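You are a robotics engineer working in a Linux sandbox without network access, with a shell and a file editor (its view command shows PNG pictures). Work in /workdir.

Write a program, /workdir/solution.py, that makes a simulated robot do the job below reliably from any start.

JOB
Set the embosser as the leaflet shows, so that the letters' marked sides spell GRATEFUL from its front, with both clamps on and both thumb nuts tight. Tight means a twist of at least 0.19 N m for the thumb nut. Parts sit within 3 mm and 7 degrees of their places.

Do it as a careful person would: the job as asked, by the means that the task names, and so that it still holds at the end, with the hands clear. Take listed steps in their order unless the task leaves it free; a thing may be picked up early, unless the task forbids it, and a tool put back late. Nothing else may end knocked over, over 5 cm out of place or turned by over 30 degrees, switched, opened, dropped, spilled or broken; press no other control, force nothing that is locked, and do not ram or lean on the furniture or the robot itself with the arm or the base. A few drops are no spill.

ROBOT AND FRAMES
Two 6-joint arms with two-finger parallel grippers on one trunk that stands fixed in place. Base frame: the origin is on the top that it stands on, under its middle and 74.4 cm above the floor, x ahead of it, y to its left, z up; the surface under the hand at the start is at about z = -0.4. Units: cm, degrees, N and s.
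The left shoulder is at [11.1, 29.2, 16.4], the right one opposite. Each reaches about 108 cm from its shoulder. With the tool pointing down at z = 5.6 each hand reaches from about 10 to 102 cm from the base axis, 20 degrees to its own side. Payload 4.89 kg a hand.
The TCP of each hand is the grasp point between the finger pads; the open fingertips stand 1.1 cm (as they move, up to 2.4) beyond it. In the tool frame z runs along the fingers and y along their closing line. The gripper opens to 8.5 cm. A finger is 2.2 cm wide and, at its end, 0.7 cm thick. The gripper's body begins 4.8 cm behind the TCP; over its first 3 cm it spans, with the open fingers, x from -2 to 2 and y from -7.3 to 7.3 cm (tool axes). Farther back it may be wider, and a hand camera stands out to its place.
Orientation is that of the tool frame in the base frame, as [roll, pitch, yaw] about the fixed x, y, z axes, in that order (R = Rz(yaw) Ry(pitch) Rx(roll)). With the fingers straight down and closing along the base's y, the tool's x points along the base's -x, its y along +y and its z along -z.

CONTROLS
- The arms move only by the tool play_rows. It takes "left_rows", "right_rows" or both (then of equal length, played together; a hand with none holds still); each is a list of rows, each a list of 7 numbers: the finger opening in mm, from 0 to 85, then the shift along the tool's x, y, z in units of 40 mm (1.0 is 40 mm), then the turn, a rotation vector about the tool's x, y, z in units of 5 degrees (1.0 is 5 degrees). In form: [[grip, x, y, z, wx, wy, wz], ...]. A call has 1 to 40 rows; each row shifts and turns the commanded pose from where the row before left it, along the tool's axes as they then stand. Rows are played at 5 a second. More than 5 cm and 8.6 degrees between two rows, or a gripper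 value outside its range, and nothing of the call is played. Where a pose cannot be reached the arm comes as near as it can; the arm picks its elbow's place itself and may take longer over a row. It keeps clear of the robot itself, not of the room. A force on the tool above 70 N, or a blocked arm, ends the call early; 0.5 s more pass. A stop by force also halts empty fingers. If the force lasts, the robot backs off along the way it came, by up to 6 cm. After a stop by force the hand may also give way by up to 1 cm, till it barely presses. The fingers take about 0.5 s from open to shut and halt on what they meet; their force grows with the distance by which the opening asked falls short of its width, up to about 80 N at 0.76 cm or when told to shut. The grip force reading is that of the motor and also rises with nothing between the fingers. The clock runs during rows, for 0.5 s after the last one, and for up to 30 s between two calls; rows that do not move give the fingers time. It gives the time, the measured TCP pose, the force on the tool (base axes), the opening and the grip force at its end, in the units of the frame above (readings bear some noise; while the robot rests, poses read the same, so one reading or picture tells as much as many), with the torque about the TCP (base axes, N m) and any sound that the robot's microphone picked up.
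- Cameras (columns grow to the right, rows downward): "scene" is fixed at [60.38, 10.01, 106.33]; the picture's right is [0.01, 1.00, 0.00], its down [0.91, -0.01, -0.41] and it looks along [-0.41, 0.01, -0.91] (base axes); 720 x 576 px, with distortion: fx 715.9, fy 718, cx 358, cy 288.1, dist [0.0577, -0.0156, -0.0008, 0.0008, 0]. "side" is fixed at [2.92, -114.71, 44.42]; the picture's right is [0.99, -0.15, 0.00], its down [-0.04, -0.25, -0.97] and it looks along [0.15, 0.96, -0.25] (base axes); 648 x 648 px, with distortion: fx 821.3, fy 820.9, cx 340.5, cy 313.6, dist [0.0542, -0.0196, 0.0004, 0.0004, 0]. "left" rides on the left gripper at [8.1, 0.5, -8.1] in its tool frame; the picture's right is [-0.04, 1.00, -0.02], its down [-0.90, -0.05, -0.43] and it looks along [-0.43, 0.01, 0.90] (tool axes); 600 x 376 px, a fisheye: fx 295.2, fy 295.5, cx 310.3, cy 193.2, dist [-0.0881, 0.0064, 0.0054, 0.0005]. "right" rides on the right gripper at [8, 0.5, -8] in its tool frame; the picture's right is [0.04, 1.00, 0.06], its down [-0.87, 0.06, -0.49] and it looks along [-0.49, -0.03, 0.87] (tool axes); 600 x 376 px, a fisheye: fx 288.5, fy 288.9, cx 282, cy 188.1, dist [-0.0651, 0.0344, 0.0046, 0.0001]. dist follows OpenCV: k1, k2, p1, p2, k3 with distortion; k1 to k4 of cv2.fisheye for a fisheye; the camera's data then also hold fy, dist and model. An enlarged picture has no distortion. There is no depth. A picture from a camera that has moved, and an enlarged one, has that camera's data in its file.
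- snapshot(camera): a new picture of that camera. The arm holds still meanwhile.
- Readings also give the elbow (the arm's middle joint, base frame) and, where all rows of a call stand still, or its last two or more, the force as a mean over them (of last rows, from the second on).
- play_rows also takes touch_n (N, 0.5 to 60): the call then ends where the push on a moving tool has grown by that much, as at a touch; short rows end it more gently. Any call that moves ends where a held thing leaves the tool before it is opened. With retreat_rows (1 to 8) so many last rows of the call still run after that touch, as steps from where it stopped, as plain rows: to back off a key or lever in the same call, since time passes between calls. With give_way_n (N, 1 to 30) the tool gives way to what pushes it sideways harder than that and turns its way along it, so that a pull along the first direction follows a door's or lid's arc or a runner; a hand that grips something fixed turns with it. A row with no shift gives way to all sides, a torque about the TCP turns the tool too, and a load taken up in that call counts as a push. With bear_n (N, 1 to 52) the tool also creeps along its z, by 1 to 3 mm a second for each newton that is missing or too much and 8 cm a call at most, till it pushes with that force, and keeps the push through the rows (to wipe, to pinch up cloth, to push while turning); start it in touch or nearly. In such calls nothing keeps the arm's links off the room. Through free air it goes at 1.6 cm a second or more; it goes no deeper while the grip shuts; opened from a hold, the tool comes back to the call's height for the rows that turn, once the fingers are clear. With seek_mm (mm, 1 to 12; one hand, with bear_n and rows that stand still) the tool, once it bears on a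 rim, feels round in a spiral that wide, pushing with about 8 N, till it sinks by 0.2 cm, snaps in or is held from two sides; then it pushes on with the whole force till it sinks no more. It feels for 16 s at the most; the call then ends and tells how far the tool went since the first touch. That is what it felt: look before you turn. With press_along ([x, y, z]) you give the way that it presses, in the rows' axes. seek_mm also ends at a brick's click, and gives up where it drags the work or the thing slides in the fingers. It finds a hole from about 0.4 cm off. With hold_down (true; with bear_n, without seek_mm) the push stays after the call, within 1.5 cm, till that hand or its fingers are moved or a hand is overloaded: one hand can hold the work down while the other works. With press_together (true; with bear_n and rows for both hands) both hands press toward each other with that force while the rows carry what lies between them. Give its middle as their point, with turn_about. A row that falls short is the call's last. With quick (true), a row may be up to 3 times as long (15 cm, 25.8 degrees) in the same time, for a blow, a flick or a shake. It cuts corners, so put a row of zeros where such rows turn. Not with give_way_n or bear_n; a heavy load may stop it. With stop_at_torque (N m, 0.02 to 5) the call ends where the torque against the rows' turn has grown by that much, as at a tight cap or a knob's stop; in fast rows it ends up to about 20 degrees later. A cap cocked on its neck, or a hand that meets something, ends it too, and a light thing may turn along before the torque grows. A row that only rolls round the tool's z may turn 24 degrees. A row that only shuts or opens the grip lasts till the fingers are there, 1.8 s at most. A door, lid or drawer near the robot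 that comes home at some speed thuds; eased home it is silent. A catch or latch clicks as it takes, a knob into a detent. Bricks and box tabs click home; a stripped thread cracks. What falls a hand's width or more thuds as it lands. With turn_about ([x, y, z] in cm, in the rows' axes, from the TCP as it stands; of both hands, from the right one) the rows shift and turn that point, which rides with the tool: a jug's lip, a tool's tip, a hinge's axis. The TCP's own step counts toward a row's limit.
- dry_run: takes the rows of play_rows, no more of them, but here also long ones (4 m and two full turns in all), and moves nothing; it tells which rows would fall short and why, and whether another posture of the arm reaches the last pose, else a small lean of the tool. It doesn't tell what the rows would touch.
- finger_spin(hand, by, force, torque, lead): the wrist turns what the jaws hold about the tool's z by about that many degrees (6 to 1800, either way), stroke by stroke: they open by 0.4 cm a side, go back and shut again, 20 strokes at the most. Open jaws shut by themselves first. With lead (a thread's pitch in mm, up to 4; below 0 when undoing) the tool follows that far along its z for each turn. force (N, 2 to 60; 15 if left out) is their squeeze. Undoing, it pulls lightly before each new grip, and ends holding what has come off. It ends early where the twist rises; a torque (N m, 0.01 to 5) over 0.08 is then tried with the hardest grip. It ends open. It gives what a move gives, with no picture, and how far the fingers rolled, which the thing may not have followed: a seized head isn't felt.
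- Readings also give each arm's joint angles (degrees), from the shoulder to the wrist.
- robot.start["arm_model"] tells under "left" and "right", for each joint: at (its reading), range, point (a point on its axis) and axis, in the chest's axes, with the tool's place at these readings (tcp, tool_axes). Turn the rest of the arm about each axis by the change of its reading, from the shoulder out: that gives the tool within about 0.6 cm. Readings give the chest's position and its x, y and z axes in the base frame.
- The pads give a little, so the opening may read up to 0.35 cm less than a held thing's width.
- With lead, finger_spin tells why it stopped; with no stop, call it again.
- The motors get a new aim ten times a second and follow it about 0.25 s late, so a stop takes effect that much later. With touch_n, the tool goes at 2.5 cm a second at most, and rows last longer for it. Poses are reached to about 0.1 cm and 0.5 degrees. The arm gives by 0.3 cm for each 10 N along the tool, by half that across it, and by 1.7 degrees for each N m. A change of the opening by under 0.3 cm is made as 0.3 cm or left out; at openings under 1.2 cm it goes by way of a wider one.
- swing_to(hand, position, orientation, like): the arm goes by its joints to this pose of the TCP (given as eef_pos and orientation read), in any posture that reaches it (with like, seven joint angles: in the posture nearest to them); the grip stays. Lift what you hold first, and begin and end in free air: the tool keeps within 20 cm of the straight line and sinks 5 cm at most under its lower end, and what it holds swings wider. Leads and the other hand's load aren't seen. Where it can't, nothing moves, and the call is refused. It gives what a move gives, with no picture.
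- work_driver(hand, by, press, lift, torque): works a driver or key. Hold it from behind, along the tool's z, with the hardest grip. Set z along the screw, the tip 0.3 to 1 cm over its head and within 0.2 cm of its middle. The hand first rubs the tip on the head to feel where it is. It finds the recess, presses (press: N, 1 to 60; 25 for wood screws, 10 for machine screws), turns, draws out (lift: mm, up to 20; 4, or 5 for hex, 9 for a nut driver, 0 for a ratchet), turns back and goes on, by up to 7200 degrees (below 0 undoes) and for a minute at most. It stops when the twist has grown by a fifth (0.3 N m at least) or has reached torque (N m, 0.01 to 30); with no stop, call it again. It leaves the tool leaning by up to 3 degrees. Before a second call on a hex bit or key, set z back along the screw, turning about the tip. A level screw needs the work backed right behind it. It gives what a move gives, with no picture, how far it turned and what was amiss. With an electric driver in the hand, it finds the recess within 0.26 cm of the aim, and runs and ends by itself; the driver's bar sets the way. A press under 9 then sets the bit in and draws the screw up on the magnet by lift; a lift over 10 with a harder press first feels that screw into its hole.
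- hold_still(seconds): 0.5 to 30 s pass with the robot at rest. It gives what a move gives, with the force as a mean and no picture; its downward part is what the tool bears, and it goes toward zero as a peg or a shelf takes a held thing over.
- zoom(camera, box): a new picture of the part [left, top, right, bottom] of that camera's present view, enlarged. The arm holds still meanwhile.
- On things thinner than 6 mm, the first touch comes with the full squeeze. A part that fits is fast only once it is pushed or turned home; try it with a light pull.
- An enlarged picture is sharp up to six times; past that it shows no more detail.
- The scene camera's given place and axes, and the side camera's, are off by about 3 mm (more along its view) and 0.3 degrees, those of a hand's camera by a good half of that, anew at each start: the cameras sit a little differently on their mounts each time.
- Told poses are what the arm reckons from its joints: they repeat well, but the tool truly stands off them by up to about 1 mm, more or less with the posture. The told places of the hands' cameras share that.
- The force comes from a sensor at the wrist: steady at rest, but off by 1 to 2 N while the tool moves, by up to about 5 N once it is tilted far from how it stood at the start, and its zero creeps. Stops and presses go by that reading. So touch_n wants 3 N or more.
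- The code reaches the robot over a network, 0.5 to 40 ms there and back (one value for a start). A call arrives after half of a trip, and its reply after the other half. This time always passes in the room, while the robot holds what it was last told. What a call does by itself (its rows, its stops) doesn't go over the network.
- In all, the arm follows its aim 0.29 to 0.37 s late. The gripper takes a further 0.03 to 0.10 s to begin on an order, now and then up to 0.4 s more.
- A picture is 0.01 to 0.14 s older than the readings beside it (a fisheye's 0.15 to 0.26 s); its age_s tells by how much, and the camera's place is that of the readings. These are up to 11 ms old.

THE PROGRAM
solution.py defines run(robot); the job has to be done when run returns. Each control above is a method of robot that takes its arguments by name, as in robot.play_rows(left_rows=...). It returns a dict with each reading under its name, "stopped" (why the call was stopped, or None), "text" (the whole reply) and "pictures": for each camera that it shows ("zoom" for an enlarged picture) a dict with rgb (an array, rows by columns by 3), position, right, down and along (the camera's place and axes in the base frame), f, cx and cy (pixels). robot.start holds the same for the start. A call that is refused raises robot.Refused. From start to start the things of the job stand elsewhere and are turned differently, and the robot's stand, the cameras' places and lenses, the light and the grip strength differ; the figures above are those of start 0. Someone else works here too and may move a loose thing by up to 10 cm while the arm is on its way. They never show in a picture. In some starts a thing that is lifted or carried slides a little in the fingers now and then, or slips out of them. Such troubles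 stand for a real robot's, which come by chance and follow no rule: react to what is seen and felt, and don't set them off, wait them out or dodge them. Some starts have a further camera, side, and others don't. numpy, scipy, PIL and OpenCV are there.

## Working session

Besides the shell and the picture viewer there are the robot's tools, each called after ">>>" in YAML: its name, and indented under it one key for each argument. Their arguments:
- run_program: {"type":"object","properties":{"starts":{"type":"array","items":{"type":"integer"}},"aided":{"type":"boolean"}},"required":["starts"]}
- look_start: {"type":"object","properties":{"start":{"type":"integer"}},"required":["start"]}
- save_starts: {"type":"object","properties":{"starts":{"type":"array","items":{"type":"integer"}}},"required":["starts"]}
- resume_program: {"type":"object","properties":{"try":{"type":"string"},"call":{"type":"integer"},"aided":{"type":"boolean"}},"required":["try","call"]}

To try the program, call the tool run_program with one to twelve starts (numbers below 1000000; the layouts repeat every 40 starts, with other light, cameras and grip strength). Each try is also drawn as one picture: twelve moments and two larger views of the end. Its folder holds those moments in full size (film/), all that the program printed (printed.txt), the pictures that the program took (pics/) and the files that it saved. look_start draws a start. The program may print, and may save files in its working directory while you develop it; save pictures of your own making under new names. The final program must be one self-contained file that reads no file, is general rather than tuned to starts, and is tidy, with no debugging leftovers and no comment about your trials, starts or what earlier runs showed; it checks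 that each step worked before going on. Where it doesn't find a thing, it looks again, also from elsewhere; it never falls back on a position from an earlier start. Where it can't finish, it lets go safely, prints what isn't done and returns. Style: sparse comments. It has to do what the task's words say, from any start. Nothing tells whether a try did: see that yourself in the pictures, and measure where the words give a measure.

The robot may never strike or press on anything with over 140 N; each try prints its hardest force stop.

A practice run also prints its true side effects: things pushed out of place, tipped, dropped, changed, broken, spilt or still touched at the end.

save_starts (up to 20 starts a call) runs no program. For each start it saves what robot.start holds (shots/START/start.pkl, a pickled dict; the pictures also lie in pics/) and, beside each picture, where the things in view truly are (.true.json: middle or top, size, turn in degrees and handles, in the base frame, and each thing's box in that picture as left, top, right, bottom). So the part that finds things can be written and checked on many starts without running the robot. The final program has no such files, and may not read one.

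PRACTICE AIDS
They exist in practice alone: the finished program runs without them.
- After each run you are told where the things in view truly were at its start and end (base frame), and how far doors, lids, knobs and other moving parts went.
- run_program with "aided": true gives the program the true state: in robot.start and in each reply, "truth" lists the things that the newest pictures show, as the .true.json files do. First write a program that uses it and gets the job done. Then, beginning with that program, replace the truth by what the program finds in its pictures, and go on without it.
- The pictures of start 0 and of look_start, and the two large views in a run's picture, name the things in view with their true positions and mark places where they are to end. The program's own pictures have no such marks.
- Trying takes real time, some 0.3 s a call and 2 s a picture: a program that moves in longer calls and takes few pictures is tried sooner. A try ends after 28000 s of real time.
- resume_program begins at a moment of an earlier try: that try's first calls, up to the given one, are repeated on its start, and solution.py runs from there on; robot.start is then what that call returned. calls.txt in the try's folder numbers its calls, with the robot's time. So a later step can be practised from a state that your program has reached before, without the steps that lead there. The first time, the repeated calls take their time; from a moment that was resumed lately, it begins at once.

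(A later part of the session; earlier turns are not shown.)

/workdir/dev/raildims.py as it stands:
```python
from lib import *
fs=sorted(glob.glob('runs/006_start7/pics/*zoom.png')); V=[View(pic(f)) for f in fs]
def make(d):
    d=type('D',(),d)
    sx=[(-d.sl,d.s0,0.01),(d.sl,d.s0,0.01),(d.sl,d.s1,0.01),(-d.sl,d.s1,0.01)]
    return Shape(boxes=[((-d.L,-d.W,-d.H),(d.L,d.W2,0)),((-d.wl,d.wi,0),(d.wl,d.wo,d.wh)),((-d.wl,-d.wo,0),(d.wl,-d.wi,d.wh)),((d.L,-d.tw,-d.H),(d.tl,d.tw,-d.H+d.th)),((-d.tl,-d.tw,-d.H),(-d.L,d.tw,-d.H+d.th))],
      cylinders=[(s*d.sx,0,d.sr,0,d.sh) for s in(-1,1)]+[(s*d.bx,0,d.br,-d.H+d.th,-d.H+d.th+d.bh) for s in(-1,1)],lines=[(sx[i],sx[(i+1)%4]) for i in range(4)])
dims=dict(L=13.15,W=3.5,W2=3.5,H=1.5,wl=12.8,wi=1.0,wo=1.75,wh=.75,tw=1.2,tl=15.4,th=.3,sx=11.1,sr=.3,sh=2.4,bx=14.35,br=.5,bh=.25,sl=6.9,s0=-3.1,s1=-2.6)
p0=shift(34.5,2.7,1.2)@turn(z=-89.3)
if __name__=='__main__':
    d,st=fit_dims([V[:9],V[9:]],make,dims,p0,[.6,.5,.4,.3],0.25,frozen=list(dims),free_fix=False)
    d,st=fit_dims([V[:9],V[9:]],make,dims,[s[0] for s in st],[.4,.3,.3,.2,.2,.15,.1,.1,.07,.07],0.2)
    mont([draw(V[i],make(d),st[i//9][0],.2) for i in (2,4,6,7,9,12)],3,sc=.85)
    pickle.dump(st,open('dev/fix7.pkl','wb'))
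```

```bash
cd /workdir && ls && ls src dev runs && cat src/10_geom.py src/20_view.py src/30_shape.py
```

```text
dev
pics
runs
shots
solution.py
src
start0
view
dev:
base0.py
cam.py
fix7.pkl
fix7b.pkl
fix7c.pkl
fix7d.pkl
grip.py
letters.pkl
lib.py
mont.py
nominal.py
partdims.py
raildims.py
raildims2.py
raildims3.py
raildims4.py
scales.npy
stats.py
stats2.py

runs:
003_start7
004_start7
005_start7
006_start7
007_start47
008_start7
009_start0

src:
10_geom.py
20_view.py
30_shape.py
50_arm.py
"""Sets the embosser: clamp, G R A T E F U L, clamp, two thumb nuts. Units are cm and degrees."""
import itertools
from dataclasses import dataclass, field

import cv2
import numpy as np
from scipy import ndimage
from scipy.spatial.transform import Rotation

UP = np.array([0.0, 0.0, 1.0])


class Trouble(Exception):
    """A step did not work out."""


# ---------------------------------------------------------------- geometry

def unit(v):
    return v / (np.linalg.norm(v, axis=-1, keepdims=True) + 1e-12)


def wrap(angle):
    return (angle + 180.0) % 360.0 - 180.0


def heading(v):
    return np.degrees(np.arctan2(v[1], v[0]))


def toward(angle):
    return np.array([np.cos(np.radians(angle)), np.sin(np.radians(angle)), 0.0])


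def frame(axes, origin):
    pose = np.eye(4)
    pose[:3, :3], pose[:3, 3] = axes, origin
    return pose


def shift(x=0.0, y=0.0, z=0.0):
    return frame(np.eye(3), [x, y, z])


def turn(x=0.0, y=0.0, z=0.0):
    return frame(cv2.Rodrigues(np.radians([float(x), float(y), float(z)]))[0], 0.0)


def invert(pose):
    return frame(pose[:3, :3].T, -pose[:3, :3].T @ pose[:3, 3])


def apply(pose, points):
    return np.asarray(points, float) @ pose[:3, :3].T + pose[:3, 3]


def turn_of(pose):
    return Rotation.from_matrix(pose[:3, :3]).as_rotvec(degrees=True)


def tilt_of(pose):
    return np.degrees(np.arccos(np.clip(pose[2, 2], -1, 1)))


def level_gap(a, b):
    return float(np.hypot(a[0] - b[0], a[1] - b[1]))


def pointing_down(position, yaw, lean=0.0):
    """Tool pose with the camera toward yaw; a positive lean tips the wrist away from that side."""
    return shift(*position) @ turn(z=yaw) @ turn(x=180) @ turn(y=lean)


# ---------------------------------------------------------------- pictures

class View:
    """A picture with its camera; `fix` corrects the told camera pose."""

    def __init__(self, picture, fix=None):
        self.data = picture
        self.rgb = np.ascontiguousarray(picture["rgb"], np.uint8)
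        axes = np.stack([picture[k] for k in ("right", "down", "along")], 1)
        self.told = frame(Rotation.from_matrix(axes).as_matrix(), picture["position"])
        self.pose = self.told if fix is None else self.told @ fix
        self.focal = picture["f"]
        self.size = np.array(self.rgb.shape[1::-1])
        self.smoothed = {}

    @property
    def eye(self):
        return self.pose[:3, 3]

    def project(self, points, pose=None):
        local = apply(invert(self.pose if pose is None else pose), points)
        x, y, z = local[..., 0], local[..., 1], local[..., 2]
        k = self.data.get("dist")
        if self.data.get("model") == "fisheye":
            r = np.hypot(x, y) + 1e-9
            t = np.arctan2(r, z)
            gain = t * np.polyval([k[3], k[2], k[1], k[0], 1.0], np.minimum(t * t, 1.5)) / r
            a, b = x * gain, y * gain
        else:
            a, b = x / np.maximum(z, 0.01), y / np.maximum(z, 0.01)
            if k is not None:
                r2 = np.minimum(a * a + b * b, 1.0)
                gain = np.polyval([k[4], k[1], k[0], 1.0], r2)
                a, b = (a * gain + 2 * k[2] * a * b + k[3] * (r2 + 2 * a * a),
                        b * gain + 2 * k[3] * a * b + k[2] * (r2 + 2 * b * b))
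        return np.stack([self.focal * a + self.data["cx"],
                         self.data.get("fy", self.focal) * b + self.data["cy"]], -1)

    def inside(self, pixels, margin=0.0):
        return np.all((pixels >= margin) & (pixels <= self.size - 1 - margin), -1)

    def pixels_per_cm(self, point):
        return self.focal / max(apply(invert(self.pose), point)[2], 1.0)

    def tone(self, blur):
        """Smoothed log intensities, in which edges count alike on dark and on bright things."""
        blur = round(2 * blur) / 2
        if blur not in self.smoothed:
            soft = cv2.GaussianBlur(self.rgb.astype(np.float32), (0, 0), blur)
            self.smoothed[blur] = np.log(soft + 25.0)
        return self.smoothed[blur]

    def colours(self, points):
        """The colours seen at a grid of points, and which of the points are in the picture."""
        pixels = self.project(points)
        return sample(self.rgb, pixels).astype(np.float32), self.inside(pixels)


def sample(image, pixels):
    pixels = np.clip(pixels, -1e4, 1e4).astype(np.float32)
    return cv2.remap(image, pixels[..., 0], pixels[..., 1], cv2.INTER_LINEAR,
                     borderMode=cv2.BORDER_REPLICATE)


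def level_grid(centre, half_x, half_y, step):
    """Points of a level plane; the first index runs along x, the second along y."""
    nx, ny = int(round(half_x / step)), int(round(half_y / step))
    x, y = np.meshgrid(np.arange(-nx, nx + 1) * step, np.arange(-ny, ny + 1) * step, indexing="ij")
    return np.stack([x, y, np.zeros_like(x)], -1) + np.asarray(centre, float)


# ---------------------------------------------------------------- shapes and edge fitting

class Shape:
    """Boxes (low, high), upright cylinders (x, y, radius, z0, z1), and rings and lines on their faces."""

    def __init__(self, boxes=(), cylinders=(), rings=(), lines=()):
        self.boxes = np.array(boxes, float).reshape(-1, 2, 3)
        self.cylinders = np.array(cylinders, float).reshape(-1, 5)
        self.rings = list(rings) + [(x, y, r, z) for x, y, r, *ends in self.cylinders for z in ends]
        self.lines = [np.array(line, float) for line in lines]
        for box in self.boxes:
            corners = np.array(list(itertools.product(*box.T)))
            self.lines += [corners[[i, i | bit]] for i in range(8) for bit in (1, 2, 4) if not i & bit]

    def edges(self, eye, spacing):
        """Points on all edges, with the edges' directions."""
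        lines = list(self.lines)
        for x, y, r, z0, z1 in self.cylinders:
            spread = np.degrees(np.arccos(r / max(level_gap(eye, (x, y)), r)))
            for sign in (-1, 1):
                side = np.array([x, y, 0]) + r * toward(heading(eye - [x, y, 0]) + sign * spread)
                lines.append((side + z0 * UP, side + z1 * UP))
        points, tangents = [], []
        for a, b in lines:
            count = max(int(np.linalg.norm(b - a) / spacing), 1)
            points.append(a + np.outer((np.arange(count) + 0.75) / (count + 0.5), b - a))
            tangents.append(np.tile(unit(b - a), (count, 1)))
        for x, y, r, z in self.rings:
            angles = np.linspace(0, 2 * np.pi, max(int(2 * np.pi * r / spacing), 12), endpoint=False)
            spokes = np.stack([np.cos(angles), np.sin(angles), 0 * angles], 1)
            points.append([x, y, z] + r * spokes)
            tangents.append(np.cross(UP, spokes))
        return np.concatenate(points), np.concatenate(tangents)

    def hides(self, points, eye, inset=0.01):
        """Which of the points lie behind the shape, seen from the eye."""
        ray = eye - points + 1e-9
        hidden = np.zeros(points.shape[:-1], bool)
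        for low, high in self.boxes:
            a, b = (low + inset - points) / ray, (high - inset - points) / ray
            hidden |= np.maximum(np.minimum(a, b).max(-1), 0) < np.minimum(np.maximum(a, b).min(-1), 1)
        for x, y, r, z0, z1 in self.cylinders:
            away = points[..., :2] - [x, y]
            square = (ray[..., :2] ** 2).sum(-1)
            nearest = -(away * ray[..., :2]).sum(-1) / square
            chord = nearest ** 2 - ((away ** 2).sum(-1) - (r - inset) ** 2) / square
            half = np.sqrt(np.maximum(chord, 0))
            a, b = (z0 + inset - points[..., 2]) / ray[..., 2], (z1 - inset - points[..., 2]) / ray[..., 2]
            enter = np.maximum(np.maximum(np.minimum(a, b), nearest - half), 0)
            hidden |= enter < np.minimum(np.maximum(a, b), nearest + half)
        return hidden


def visible_edges(view, shape, pose, spacing, screens=(), scale=1.0):
    """Edge points that show in the view: their places on the shape, their pixels and their normals."""
    eye = apply(invert(pose), view.eye) / scale
    points, tangents = shape.edges(eye, spacing)
    places = apply(pose, scale * points)
    pixels = view.project(places)
    run = view.project(apply(pose, scale * points + 0.01 * tangents)) - pixels
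    keep = view.inside(pixels, 4) & ~shape.hides(points, eye)
    keep &= np.linalg.norm(run, axis=1) * np.linalg.norm(places - view.eye, axis=1) > 0.0025 * view.focal
    for other, other_pose in screens:
        back = invert(other_pose)
        keep &= ~other.hides(apply(back, places), apply(back, view.eye))
    return points[keep], pixels[keep], unit(run[keep]) @ [[0, 1], [-1, 0]]


def edge_offsets(view, pixels, normals, reach):
    """How far along each normal the picture's edge lies, in pixels, and how clear it is."""
    if not len(pixels):
        return np.zeros(0), np.zeros(0)
    step = max(0.5, reach / 16)
    steps = np.arange(-np.ceil(reach / step) - 2, np.ceil(reach / step) + 3) * step
    line = pixels[:, None] + steps[:, None] * normals[:, None]
    sideways = (normals @ [[0, -1], [1, 0]])[:, None]
    tone = view.tone(max(1.0, step))
    profile = np.mean([sample(tone, line + k * sideways) for k in (-4, -2, 0, 2, 4)], 0)
    slope = np.linalg.norm(profile[:, 2:] - profile[:, :-2], axis=2) / (2 * step) * max(1.0, step)
    before, here, after = slope[:, :-2], slope[:, 1:-1], slope[:, 2:]
    clear = here ** 2 / (here ** 2 + 0.03 ** 2) * ((here >= before) & (here > after))
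    best = np.argmax(clear * here ** 0.25 * np.exp(-(steps[2:-2] / reach) ** 2), 1)
    at = np.arange(len(best)), best
    between = 0.5 * (before[at] - after[at]) / np.minimum(before[at] - 2 * here[at] + after[at], -1e-9)
    return steps[2:-2][best] + step * np.clip(between, -1, 1), clear[at]


def fit_edges(views, shape, state_of, spread, reaches, spacing, screens=()):
    """Moves a shape's edges onto those in the pictures.

    state_of maps the unknowns to the shape's pose, its scale and a camera fix (or None); spread gives
    how large each unknown may be expected to be, and reaches how far edges are sought in each round.
    Returns that state and the share of edge points that found their edge.
    """
    spread = np.asarray(spread, float)
    values = np.zeros(len(spread))
    share = 0.0
    for reach in reaches:
        pose, scale, fix = state_of(values)
        found = []
        for view in views:
            if fix is not None:
                view.pose = view.told @ fix
            points, pixels, normals = visible_edges(view, shape, pose, spacing, screens, scale)
            if len(points):
                span = max(reach * view.pixels_per_cm(apply(pose, scale * points.mean(0))), 2.0)
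                offsets, clear = edge_offsets(view, pixels, normals, span)
                found.append((view, points, normals / span, pixels + offsets[:, None] * normals, clear))
        if not found:
            return state_of(values), 0.0

        def misses(trial):
            pose, scale, fix = state_of(trial)
            return np.concatenate([
                ((view.project(apply(pose, scale * points), None if fix is None else view.told @ fix) - seen)
                 * normals).sum(1) for view, points, normals, seen, _ in found])

        clear = np.concatenate([entry[4] for entry in found])
        miss = misses(values)
        slopes = np.stack([(misses(values + nudge) - miss) / 1e-3 for nudge in np.diag(1e-3 * spread)], 1)
        change = np.zeros(len(spread))
        for width in (0.8, 0.5, 0.35, 0.25, 0.25):
            weights = clear / (1 + ((miss + slopes @ change) / width) ** 2) ** 2 / width ** 2
            change = -np.linalg.solve((slopes.T * weights) @ slopes + 4 * np.eye(len(spread)),
                                      (slopes.T * weights) @ miss + 4 * values / spread)
        values = values + change * spread
        share = float(np.mean(clear * np.exp(-((miss + slopes @ change) / 0.6) ** 4)))
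    return state_of(values), share
```

```bash
cd /workdir && cat src/50_arm.py && cat dev/lib.py && cat solution.py | tail -80
```

```text
# ---------------------------------------------------------------- arms

class Arm:
    """One arm with its gripper and hand camera."""

    FOLD_LIMIT = 15.9   # least distance from shoulder to wrist
    SPIN_LIMIT = 168.0
    HIGH = 38.0         # above everything on the bench

    def __init__(self, robot, side):
        self.robot, self.side = robot, side
        self.mirror = 1.0 if side == "left" else -1.0
        start = robot.start
        model = start["arm_model"][side]
        joints = np.array(model["point"]) + start["chest position"]
        axes = np.array(model["axis"])
        self.base = joints[0]
        self.upper = np.linalg.norm(np.cross(joints[3] - joints[1], axes[1]))
        self.fore = np.linalg.norm(np.cross(joints[4] - joints[3], axes[1]))
        self.offset = (joints[5] - joints[0]) @ axes[1]
        self.knuckle = abs((joints[6] - joints[5]) @ axes[5])
        self.length = abs((np.array(model["tcp"]) - model["point"][5]) @ axes[6])
        self.read(start)
        self.aim = self.pose
        self.opening = min(self.width, 8.5)
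        self.lens = View(start["pictures"][side])
        self.mount = invert(self.pose) @ self.lens.told
        self.fix = np.eye(4)
        self.parked = False

    def read(self, reply):
        def value(name):
            return reply[f"{self.side}_{name}"]
        axes = Rotation.from_euler("xyz", value("orientation"), degrees=True).as_matrix()
        self.pose = frame(axes, value("eef_pos"))
        self.force = np.array(value("ft_force"))
        self.torque = np.array(value("ft_torque"))
        self.width = value("gripper_width")
        self.reply = reply
        return reply

    # kinematics

    def posture(self, position, axis):
        """The arm's plane (along, across), its second wrist axis and the wrist's place from the shoulder."""
        hub = position - self.length * axis - self.base
        radius = max(np.hypot(hub[0], hub[1]), abs(self.offset) + 0.01)
        along = toward(heading(hub) - np.degrees(np.arcsin(self.offset / radius)))
        across = np.cross(UP, along)
        knuckle = unit(np.cross(axis, across))
        return along, across, knuckle, hub - self.knuckle * knuckle - self.offset * across

    def spin_of(self, pose):
        knuckle = self.posture(pose[:3, 3], pose[:3, 2])[2]
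        return self.mirror * heading(-knuckle @ pose[:3, :2])

    def pose_from(self, position, axis, spin):
        knuckle = self.posture(position, axis)[2]
        axes = np.stack([-knuckle, np.cross(knuckle, axis), axis], 1)
        return frame(axes, position) @ turn(z=-self.mirror * spin)

    def fold_room(self, position, axis):
        along, _, _, wrist = self.posture(position, axis)
        return min(np.linalg.norm(wrist) - self.FOLD_LIMIT, wrist @ along - 3.0)

    def reach_room(self, pose):
        """How far the pose lies inside the arm's range; negative if outside."""
        wrist = self.posture(pose[:3, 3], pose[:3, 2])[3]
        return min(self.fold_room(pose[:3, 3], pose[:3, 2]),
                   self.upper + self.fore - 1.0 - np.linalg.norm(wrist),
                   (self.SPIN_LIMIT - abs(self.spin_of(pose))) / 3)

    # paths

    def path(self, start, goal, step=4.0):
        """Poses along a straight line, bent round the arm's base and within the wrist's range."""
        spins = self.spin_of(start), self.spin_of(goal)

        def pose_at(t):
            position = (1 - t) * start[:3, 3] + t * goal[:3, 3]
            axis = unit((1 - t) * start[:3, 2] + t * goal[:3, 2])
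            while self.fold_room(position, axis) < -0.2:
                position = position + 0.2 * toward(heading(position - self.length * axis - self.base))
            return self.pose_from(position, axis, (1 - t) * spins[0] + t * spins[1])

        count = int(max(np.linalg.norm(goal[:3, 3] - start[:3, 3]) / step, abs(spins[1] - spins[0]) / 7)) + 1
        return [pose_at(i / count) for i in range(1, count)] + [goal]

    def route(self, goals, step=4.0, start=None):
        poses = [self.aim if start is None else start]
        for goal in goals:
            poses += self.path(poses[-1], goal, step)
        return poses[1:]

    def rows(self, poses, longest=4.8, widest=8.2):
        rows, here = [], self.aim
        for pose in poses:
            change = invert(here) @ pose
            swing = turn_of(change)
            count = int(max(np.linalg.norm(change[:3, 3]) / longest, np.linalg.norm(swing) / widest)) + 1
            for i in range(count):
                step = turn(*(-swing * i / count))[:3, :3] @ change[:3, 3] / count
                rows.append([10.0 * self.opening, *(step / 4).tolist(), *(swing / count / 5).tolist()])
            here = pose
        return rows

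    def still(self, count):
        return [[10.0 * self.opening, 0, 0, 0, 0, 0, 0]] * count

    # moves

    def play(self, rows, **options):
        for i in range(0, len(rows), 40):
            reply = self.read(self.robot.play_rows(**{f"{self.side}_rows": rows[i:i + 40]}, **options))
            if reply["stopped"]:
                return reply["stopped"]
        return None

    def move(self, *goals, step=4.0):
        stopped = self.play(self.rows(self.route(goals, step)) + self.still(3))
        self.aim = goals[-1]
        miss = np.linalg.norm(self.pose[:3, 3] - goals[-1][:3, 3])
        if stopped or miss > 0.7:
            raise Trouble(f"the {self.side} arm did not get there: {stopped or 'out of reach'}")

    def settle(self, goal):
        """Takes out the small error that a move leaves."""
        for _ in range(3):
            error = invert(self.pose) @ goal
            if np.linalg.norm(error[:3, 3]) < 0.025 and np.linalg.norm(turn_of(error)) < 0.2:
                break
            self.play(self.rows([goal]) + self.still(2))

    def grip(self, opening):
        self.opening = float(np.clip(opening, 0.0, 8.5))
        self.play(self.still(4))

    def arc(self, bearing, radius, spin):
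        """Swings round the arm's base, high above the bench."""
        here = self.pose[:3, 3] - self.base
        first = 60 * self.mirror + wrap(heading(here) - 60 * self.mirror)
        begin = np.array([first, max(np.hypot(*here[:2]), 30.0), self.spin_of(self.pose)])
        goals = []
        for t in np.linspace(0, 1, int(abs(bearing - first) / 15) + 2):
            b, r, s = (1 - t) * begin + t * np.array([bearing, radius, spin])
            goals.append(self.pose_from(self.base * [1, 1, 0] + r * toward(b) + self.HIGH * UP, -UP, s))
        self.move(*goals, step=4.7)

    def park(self):
        if not self.parked:
            self.arc(125.0 * self.mirror, 48.0, 0.0)
            self.parked = True

    def come_to(self, pose):
        """Brings a parked arm back to high above the pose."""
        if self.parked:
            self.parked = False
            there = pose[:3, 3] - self.base
            self.arc(heading(there), np.clip(np.hypot(*there[:2]), 32.0, 50.0), self.spin_of(pose))

    # camera

    def snapshot(self):
        return View(self.robot.snapshot(camera=self.side)["pictures"][self.side], self.fix)

    def zoom(self, point, radius):
        camera = self.pose @ self.mount @ self.fix
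        return zoom_on(self.robot, self.side, self.lens, camera, point, radius, self.fix)


def zoom_on(robot, name, lens, camera, point, radius, fix=None):
    """An enlarged picture of a ball round the point."""
    middle = lens.project(point, camera)
    half = np.clip(lens.focal * np.arctan(radius / np.linalg.norm(camera[:3, 3] - point)), 40, min(lens.size) / 2)
    middle = np.clip(middle, half, lens.size - half)
    box = [int(round(v)) for v in (*(middle - half), *(middle + half))]
    return View(robot.zoom(camera=name, box=box)["pictures"]["zoom"], fix)
import glob,json,pickle,sys,os
for _f in sorted(glob.glob('/workdir/src/*.py')): exec(compile(open(_f).read(),_f,'exec'))
def pic(f):
    c=json.load(open(f[:-4]+'.json')); c['rgb']=cv2.imread(f)[:,:,::-1].copy()
    for k in('position','right','down','along'): c[k]=np.array(c[k])
    return c
def draw(view,shape,pose,spacing=0.15,scale=1.0,im=None,col=(0,0,255),screens=()):
    im=view.rgb[:,:,::-1].copy() if im is None else im
    for p in visible_edges(view,shape,pose,spacing,screens,scale)[1]: cv2.circle(im,(int(round(p[0]*16)),int(round(p[1]*16))),12,col,-1,cv2.LINE_AA,4)
    return im
def mont(ims,cols,out='/workdir/view/a.png',sc=1.0,labels=None):
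    ims=[cv2.resize(i,None,fx=sc,fy=sc,interpolation=cv2.INTER_AREA) for i in ims]
    h=max(i.shape[0] for i in ims); w=max(i.shape[1] for i in ims); rows=(len(ims)+cols-1)//cols
    M=np.zeros((rows*h,cols*w,3),np.uint8)
    for k,i in enumerate(ims):
        r,c=divmod(k,cols); M[r*h:r*h+i.shape[0],c*w:c*w+i.shape[1]]=i if i.ndim==3 else i[...,None]
        if labels: cv2.putText(M,str(labels[k]),(c*w+3,r*h+13),0,0.42,(0,255,0),1)
    cv2.imwrite(out,M)
def fit_dims(groups,make,dims,pose0,reaches,spacing,fixes=None,free_fix=True,frozen=()):
    """groups: list of view lists (one per camera)."""
    from scipy.optimize import least_squares
    keys=[k for k in dims if k not in frozen]; nd=len(keys)
    x=np.r_[[dims[k] for k in keys],np.zeros(10*len(groups))]; x0=x.copy()
    def unpack(x):
        d=dict(dims); d.update(zip(keys,x[:nd])); out=[]
        for g in range(len(groups)):
            v=x[nd+10*g:nd+10*g+10]; p0=pose0[g] if isinstance(pose0,list) else pose0
            out.append((shift(*v[:3])@p0@turn(z=v[3]),(np.eye(4) if fixes is None else fixes[g])@(shift(*v[4:7])@turn(*v[7:]) if free_fix else np.eye(4))))
        return d,out
    ref=make(dims)
    def pts(shape,eye):
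        out=[];tan=[]
        def L(s):
            lines=list(s.lines)
            for x,y,r,z0,z1 in s.cylinders:
                sp=np.degrees(np.arccos(r/max(level_gap(eye,(x,y)),r)))
                for sg in(-1,1):
                    side=np.array([x,y,0])+r*toward(heading(eye-[x,y,0])+sg*sp); lines.append((side+z0*UP,side+z1*UP))
            return lines
        for (a,b),(c,d) in zip(L(shape),L(ref)):
            n=max(int(np.linalg.norm(d-c)/spacing),1); out.append(a+np.outer((np.arange(n)+.75)/(n+.5),b-a)); tan.append(np.tile(unit(b-a),(n,1)))
        for (x,y,r,z),rr in zip(shape.rings,ref.rings):
            an=np.linspace(0,2*np.pi,max(int(6.28*rr[2]/spacing),20),endpoint=False); sp=np.stack([np.cos(an),np.sin(an),0*an],1)
            out.append([x,y,z]+r*sp); tan.append(np.cross(UP,sp))
        return np.concatenate(out),np.concatenate(tan)
    for reach in reaches:
        d,st=unpack(x); sh=make(d); obs=[]
        for g,views in enumerate(groups):
            pose,fix=st[g]
            for v in views:
                v.pose=v.told@fix; eye=apply(invert(pose),v.eye); P,T=pts(sh,eye)
                px=v.project(apply(pose,P)); run=v.project(apply(pose,P+.01*T))-px
                keep=v.inside(px,5)&~sh.hides(P,eye)&(np.linalg.norm(run,axis=1)>.0025*v.pixels_per_cm(pose[:3,3]))
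                n=unit(run[keep])@[[0,1],[-1,0]]; span=max(2,reach*v.pixels_per_cm(apply(pose,P[keep].mean(0))))
                o,c=edge_offsets(v,px[keep],n,span); obs.append((g,v,eye,keep,n/span,px[keep]+o[:,None]*n,c))
        def res(x):
            d,st=unpack(x); sh=make(d)
            return np.concatenate([((v.project(apply(st[g][0],pts(sh,eye)[0][keep]),v.told@st[g][1])-seen)*n).sum(1) for g,v,eye,keep,n,seen,c in obs])
        c=np.concatenate([o[-1] for o in obs]); r=res(x); J=np.stack([(res(x+e*1e-4)-r)/1e-4 for e in np.eye(len(x))],1); dx=0*x
        for w in(.8,.5,.35,.25,.25):
            W=c/(1+((r+J@dx)/w)**2)**2/w**2; dx=-np.linalg.solve((J.T*W)@J+10*np.eye(len(x)),(J.T*W)@r+10*(x-x0))
        x=x+dx; share=np.mean(c*np.exp(-((r+J@dx)/.6)**4))
    d,st=unpack(x)
    print('share %.2f'%share,{k:round(float(v),3) for k,v in d.items()})
    for p,f in st: print(np.round(p[:3,3],3),round(heading(p[:3,0]),2),'fix',np.round(f[:3,3],3),np.round(turn_of(f),2))
    return d,st

    def still(self, count):
        return [[10.0 * self.opening, 0, 0, 0, 0, 0, 0]] * count

    # moves

    def play(self, rows, **options):
        for i in range(0, len(rows), 40):
            reply = self.read(self.robot.play_rows(**{f"{self.side}_rows": rows[i:i + 40]}, **options))
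            if reply["stopped"]:
                return reply["stopped"]
        return None

    def move(self, *goals, step=4.0):
        stopped = self.play(self.rows(self.route(goals, step)) + self.still(3))
        self.aim = goals[-1]
        miss = np.linalg.norm(self.pose[:3, 3] - goals[-1][:3, 3])
        if stopped or miss > 0.7:
            raise Trouble(f"the {self.side} arm did not get there: {stopped or 'out of reach'}")

    def settle(self, goal):
        """Takes out the small error that a move leaves."""
        for _ in range(3):
            error = invert(self.pose) @ goal
            if np.linalg.norm(error[:3, 3]) < 0.025 and np.linalg.norm(turn_of(error)) < 0.2:
                break
            self.play(self.rows([goal]) + self.still(2))

    def grip(self, opening):
        self.opening = float(np.clip(opening, 0.0, 8.5))
        self.play(self.still(4))

    def arc(self, bearing, radius, spin):
        """Swings round the arm's base, high above the bench."""
        here = self.pose[:3, 3] - self.base
        first = 60 * self.mirror + wrap(heading(here) - 60 * self.mirror)
        begin = np.array([first, max(np.hypot(*here[:2]), 30.0), self.spin_of(self.pose)])
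        goals = []
        for t in np.linspace(0, 1, int(abs(bearing - first) / 15) + 2):
            b, r, s = (1 - t) * begin + t * np.array([bearing, radius, spin])
            goals.append(self.pose_from(self.base * [1, 1, 0] + r * toward(b) + self.HIGH * UP, -UP, s))
        self.move(*goals, step=4.7)

    def park(self):
        if not self.parked:
            self.arc(125.0 * self.mirror, 48.0, 0.0)
            self.parked = True

    def come_to(self, pose):
        """Brings a parked arm back to high above the pose."""
        if self.parked:
            self.parked = False
            there = pose[:3, 3] - self.base
            self.arc(heading(there), np.clip(np.hypot(*there[:2]), 32.0, 50.0), self.spin_of(pose))

    # camera

    def snapshot(self):
        return View(self.robot.snapshot(camera=self.side)["pictures"][self.side], self.fix)

    def zoom(self, point, radius):
        camera = self.pose @ self.mount @ self.fix
        return zoom_on(self.robot, self.side, self.lens, camera, point, radius, self.fix)


def zoom_on(robot, name, lens, camera, point, radius, fix=None):
    """An enlarged picture of a ball round the point."""
    middle = lens.project(point, camera)
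    half = np.clip(lens.focal * np.arctan(radius / np.linalg.norm(camera[:3, 3] - point)), 40, min(lens.size) / 2)
    middle = np.clip(middle, half, lens.size - half)
    box = [int(round(v)) for v in (*(middle - half), *(middle + half))]
    return View(robot.zoom(camera=name, box=box)["pictures"]["zoom"], fix)
def run(robot):
    A=Arm(robot,'right'); S=View(robot.start['pictures']['side'])
    P=np.array([42,-30,42.]); b=heading(P-S.eye)
    A.move(shift(z=10)@A.aim); A.grip(2.6)
    for yaw in (b+180,b+90):
        A.move(pointing_down(P,yaw)); print(A.pose.tolist())
        zoom_on(robot,'side',S,S.pose,P+[0,0,2],5); zoom_on(robot,'side',S,S.pose,P+[0,0,10],14)
    print('\n'*3000)
```

View /workdir/start0/pics/000_scene.png

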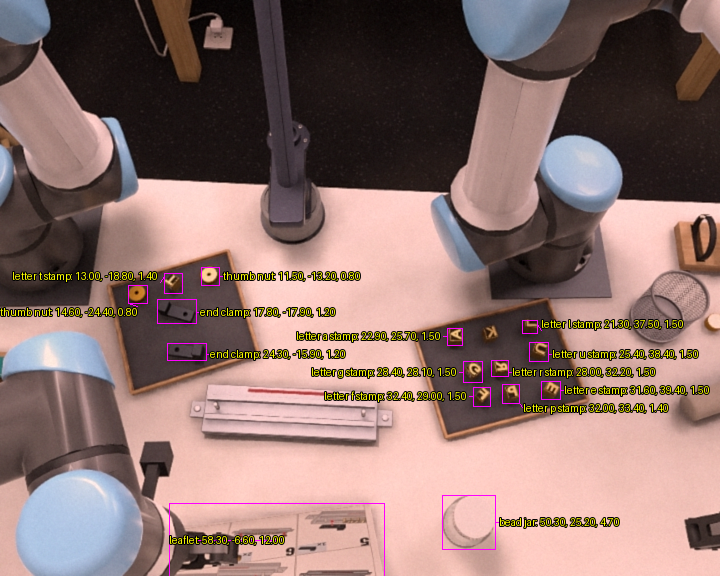

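```bash
cd /workdir && ls runs/003_start7/pics runs/008_start7/pics | head -120; cat dev/raildims3.py; cat dev/partdims.py; ls shots/0 shots/0/pics; cat shots/0/pics/000_scene.true.json | head -60
```

```text
runs/003_start7/pics:
000_left.json
000_left.png
000_right.json
000_right.png
000_scene.json
000_scene.png
000_side.json
000_side.png
001_zoom.json
001_zoom.png
002_zoom.json
002_zoom.png
003_zoom.json
003_zoom.png
004_zoom.json
004_zoom.png
005_zoom.json
005_zoom.png
006_zoom.json
006_zoom.png
007_zoom.json
007_zoom.png

runs/008_start7/pics:
000_left.json
000_left.png
000_right.json
000_right.png
000_scene.json
000_scene.png
000_side.json
000_side.png
008_zoom.json
008_zoom.png
011_zoom.json
011_zoom.png
016_zoom.json
016_zoom.png
021_zoom.json
021_zoom.png
025_zoom.json
025_zoom.png
029_zoom.json
029_zoom.png
032_zoom.json
032_zoom.png
036_zoom.json
036_zoom.png
040_zoom.json
040_zoom.png
043_zoom.json
043_zoom.png
049_zoom.json
049_zoom.png
052_zoom.json
052_zoom.png
056_zoom.json
056_zoom.png
059_zoom.json
059_zoom.png
063_zoom.json
063_zoom.png
067_zoom.json
067_zoom.png
070_zoom.json
070_zoom.png
074_zoom.json
074_zoom.png
078_zoom.json
078_zoom.png
081_zoom.json
081_zoom.png
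085_zoom.json
085_zoom.png
089_zoom.json
089_zoom.png
092_zoom.json
092_zoom.png
096_zoom.json
096_zoom.png
100_zoom.json
100_zoom.png
103_zoom.json
103_zoom.png
107_zoom.json
107_zoom.png
110_zoom.json
110_zoom.png
114_zoom.json
114_zoom.png
117_zoom.json
117_zoom.png
121_zoom.json
121_zoom.png
124_zoom.json
124_zoom.png
127_zoom.json
127_zoom.png
131_zoom.json
131_zoom.png
134_zoom.json
134_zoom.png
137_zoom.json
137_zoom.png
141_zoom.json
141_zoom.png
from raildims import *
st=pickle.load(open('dev/fix7b.pkl','rb'))
def mk(dd):
    d=type('D',(),dd)
    sx=[(-d.sl,d.s0,0.02),(d.sl,d.s0,0.02),(d.sl,d.s1,0.02),(-d.sl,d.s1,0.02)]
    lines=[(sx[i],sx[(i+1)%4]) for i in range(4)]
    for k in(-1,1):
        prof=[(d.wo,0),(d.wo,d.wh),(d.wi,d.wh),(d.wj,d.wk),(d.wj,0)]
        lines+=[((-d.wl,k*y,z),(d.wl,k*y,z)) for y,z in prof]
        lines+=[((e*d.wl,k*a[0],a[1]),(e*d.wl,k*b[0],b[1])) for e in(-1,1) for a,b in zip(prof,prof[1:]+prof[:1])]
    s=Shape(boxes=[((-d.L,-d.W,-d.H),(d.L,d.W,-d.bv)),((d.L,-d.tw,-d.H),(d.tl,d.tw,-d.H+d.th)),((-d.tl,-d.tw,-d.H),(-d.L,d.tw,-d.H+d.th))],
      cylinders=[(s*d.sx,0,d.sr,0,d.sh-.15) for s in(-1,1)]+[(s*d.bx,0,d.br,-d.H+d.th,-d.H+d.th+d.bh) for s in(-1,1)],lines=lines,rings=[(k*d.sx,0,d.sr2,d.sh) for k in(-1,1)])
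    s.boxes=np.concatenate([s.boxes,[((-d.wl,d.wi,0),(d.wl,d.wo,d.wh)),((-d.wl,-d.wo,0),(d.wl,-d.wi,d.wh)),((-d.wl,d.wj,0),(d.wl,d.wo,d.wk)),((-d.wl,-d.wo,0),(d.wl,-d.wj,d.wk))]])
    return s
dims=dict(L=13.38,W=3.72,H=1.7,bv=.02,wl=13.0,wi=1.14,wj=1.0,wk=.7,wo=1.86,wh=.88,tw=1.24,tl=15.79,th=.5,sx=11.27,sr=.32,sr2=.21,sh=2.34,bx=14.7,br=.5,bh=.33,sl=6.96,s0=-3.29,s1=-2.75)
if __name__=='__main__':
  d,st=fit_dims([V[:8],V[9:17]],mk,dims,[s[0] for s in st],[.1,.1,.1,.1,.07,.07,.07,.07,.05,.05],0.15,fixes=[s[1] for s in st])
  sh=mk(d)
  pickle.dump((d,st),open('dev/fix7c.pkl','wb'))
  for i,v in enumerate(V):
    pose,fix=st[i//9]; v.pose=v.told@fix
    c=shift(x=(-10 if i%9<3 else 12) if i%9<8 else 0)
    (p,_,_),share=fit_edges([v],sh,lambda x:(pose@c@shift(*x[:3])@turn(*x[3:])@invert(c),1.0,None),[.2,.2,.2,.5,.5,.5],[.15,.1,.1,.07,.07,.05,.05,.05],.1)
    e=invert(c)@invert(pose)@p@c
    print(i,'%.2f'%share,np.round(e[:3,3],3),np.round(turn_of(e),2))
from lib import *
fix=shift(.205,-.145,-.045)@turn(.07,.05,-.25)
fs=sorted(glob.glob('runs/008_start7/pics/*zoom.png')); items=[eval(l[5:]) for l in open('runs/008_start7/printed.txt') if l.startswith('ITEM')]
def ml(d):
    d=type('D',(),d); c=[(-d.w+d.b,-d.d+d.b,d.h),(d.w-d.b,-d.d+d.b,d.h),(d.w-d.b,d.d-d.b,d.h),(-d.w+d.b,d.d-d.b,d.h)]
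    return Shape(boxes=[((-d.w,-d.d,0),(d.w,d.d,d.h-.025))],lines=[(c[i],c[i-1]) for i in range(4)])
def mc(d):
    d=type('D',(),d)
    return Shape(boxes=[((-d.a,-d.w,0),(d.b,d.w,d.t)),((d.b,-d.w2,0),(d.c,d.w2,d.h))],rings=[(0,0,d.r,d.t)])
def mn(d):
    d=type('D',(),d)
    return Shape(cylinders=[(0,0,d.R,d.z0,d.z1)],rings=[(0,0,d.r,d.h),(0,0,d.r2,d.h)])
Wd=dict(g=1.9,r=1.7,a=2.0,t=1.6,e=1.5,f=1.4,u=1.8,l=1.3,p=1.6,k=1.7)
ims=[];gl=[];k=0;out={}
for name,c,yaw,n in items:
    V=[View(pic(f),fix) for f in fs[k:k+n]]; k+=n
    p=shift(c[0],c[1],0.03)@turn(z=yaw); fr=[]
    if 'letter' in name: mk,d=ml,dict(w=Wd[name[7]]/2,d=.935,b=.065,h=2.6 if name[7] not in 'kp' else 2.45)
    elif 'clamp' in name: mk,d=mc,dict(a=1.25,w=.93,w2=.93,b=2.6,c=4.15,t=1.0,h=2.3,r=.38); p=p@shift(x=-1.45)
    else: mk,d,fr=mn,dict(R=1.35,z0=.1,z1=1.2,h=1.3,r=.35,r2=1.24),['h']
    (p,_,_),s=fit_edges(V,mk(d),lambda x:(shift(*x[:3])@p@turn(z=x[3]),1.0,None),[.2,.2,.1,3],[.25,.2,.15,.1],.08)
    print(name,c,end=' '); d,s=fit_dims([V],mk,d,p,[.07,.05,.05,.04,.04,.03,.03,.03],.04,fixes=[fix],free_fix=False,frozen=fr); p=s[0][0]
    ims.append(draw(V[-1],mk(d),p,.1))
    if 'letter' in name:
        out[name[7].upper()]=(d,p,fs[k-n:k])
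        if n==3:
            zs=np.arange(0,.25,.01); cc=[np.corrcoef(*[v.colours(apply(p,level_grid([0,0,d['h']+z],d['w']-.15,.75,.02)))[0].mean(2).ravel() for v in V[1:]])[0,1] for z in zs]; print('   relief',zs[np.argmax(cc)])
        gl.append(V[0].colours(apply(p,level_grid([0,0,d['h']+.11],1.1,1.1,.012)))[0].astype(np.uint8).transpose(1,0,2)[:,:,::-1])
pickle.dump(out,open('dev/letters.pkl','wb'))
mont([cv2.resize(i,(366,366)) for i in (ims[3],ims[7],ims[9],ims[10],ims[11])]+[np.hstack(gl[i:i+2]) for i in range(0,10,2)],5)
shots/0:
pics
start.pkl

shots/0/pics:
000_left.json
000_left.png
000_left.true.json
000_right.json
000_right.png
000_right.true.json
000_scene.json
000_scene.png
000_scene.true.json
000_side.json
000_side.png
000_side.true.json
{"time_s": 0.0, "things": [{"name": "letter g stamp", "centre": [28.4, 28.1, 1.5], "size": [1.9, 1.9, 2.7], "yaw": 37.0, "tilt": 0, "foot_top_z": [0.1, 2.8], "box": [463, 361, 482, 382]}, {"name": "letter r stamp", "centre": [28.0, 32.2, 1.5], "size": [1.7, 1.9, 2.7], "yaw": -174.0, "tilt": 0, "foot_top_z": [0.1, 2.8], "box": [491, 360, 508, 376]}, {"name": "letter a stamp", "centre": [22.9, 25.7, 1.5], "size": [2.0, 1.9, 2.7], "yaw": -2.0, "tilt": 0, "foot_top_z": [0.1, 2.8], "box": [447, 328, 462, 345]}, {"name": "letter t stamp", "centre": [13.0, -18.8, 1.4], "size": [1.6, 1.9, 2.7], "yaw": 55.0, "tilt": 0, "foot_top_z": [0.1, 2.8], "box": [164, 273, 182, 293]}, {"name": "letter e stamp", "centre": [31.6, 39.4, 1.5], "size": [1.5, 1.9, 2.7], "yaw": -31.0, "tilt": 0, "foot_top_z": [0.1, 2.8], "box": [541, 381, 560, 399]}, {"name": "letter f stamp", "centre": [32.4, 29.0, 1.5], "size": [1.4, 1.9, 2.7], "yaw": -134.0, "tilt": 0, "foot_top_z": [0.1, 2.8], "box": [473, 387, 490, 406]}, {"name": "letter u stamp", "centre": [25.4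, 38.4, 1.5], "size": [1.8, 1.9, 2.7], "yaw": 156.0, "tilt": 0, "foot_top_z": [0.1, 2.8], "box": [529, 342, 548, 361]}, {"name": "letter l stamp", "centre": [21.3, 37.5, 1.5], "size": [1.3, 1.9, 2.7], "yaw": 178.0, "tilt": 0, "foot_top_z": [0.1, 2.8], "box": [522, 320, 537, 333]}, {"name": "end clamp", "centre": [17.8, -17.9, 1.2], "size": [5.4, 1.9, 2.3], "yaw": -108.0, "tilt": 0, "foot_top_z": [0.1, 2.4], "box": [157, 299, 196, 323]}, {"name": "end clamp", "centre": [24.3, -15.9, 1.2], "size": [5.4, 1.9, 2.3], "yaw": 82.0, "tilt": 0, "foot_top_z": [0.1, 2.4], "box": [167, 343, 206, 360]}, {"name": "thumb nut", "centre": [11.5, -13.2, 0.8], "size": [2.7, 2.7, 1.3], "yaw": -34.0, "tilt": 0, "foot_top_z": [0.1, 1.4], "box": [201, 267, 219, 285]}, {"name": "thumb nut", "centre": [14.6, -24.4, 0.8], "size": [2.7, 2.7, 1.3], "yaw": -62.0, "tilt": 0, "foot_top_z": [0.1, 1.4], "box": [128, 285, 147, 303]}, {"name": "leaflet", "centre": [58.3, -6.6, 12.0], "size": [39.2, 18.0, 24.8], "yaw": -84.0, "tilt": 0, "foot_top_z": [-0.4, 24.4], "box": [169, 503, 384, 582]}, {"name": "bead jar", "centre": [50.3, 25.2, 4.7], "size": [6.2, 6.2, 10.2], "yaw": -154.0, "tilt": 0, "foot_top_z": [-0.4, 9.8], "box": [442, 495, 495, 549]}, {"name": "bead jar", "centre": [60.3, -41.5, 4.7], "size": [6.2, 6.2, 10.2], "yaw": 72.0, "tilt": 0, "foot_top_z": [-0.4, 9.8]}, {"name": "letter p stamp", "centre": [32.0, 33.4, 1.4], "size": [1.6, 1.9, 2.5], "yaw": -76.0, "tilt": 0, "foot_top_z": [0.1, 2.6], "box": [502, 384, 519, 403]}]}
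```

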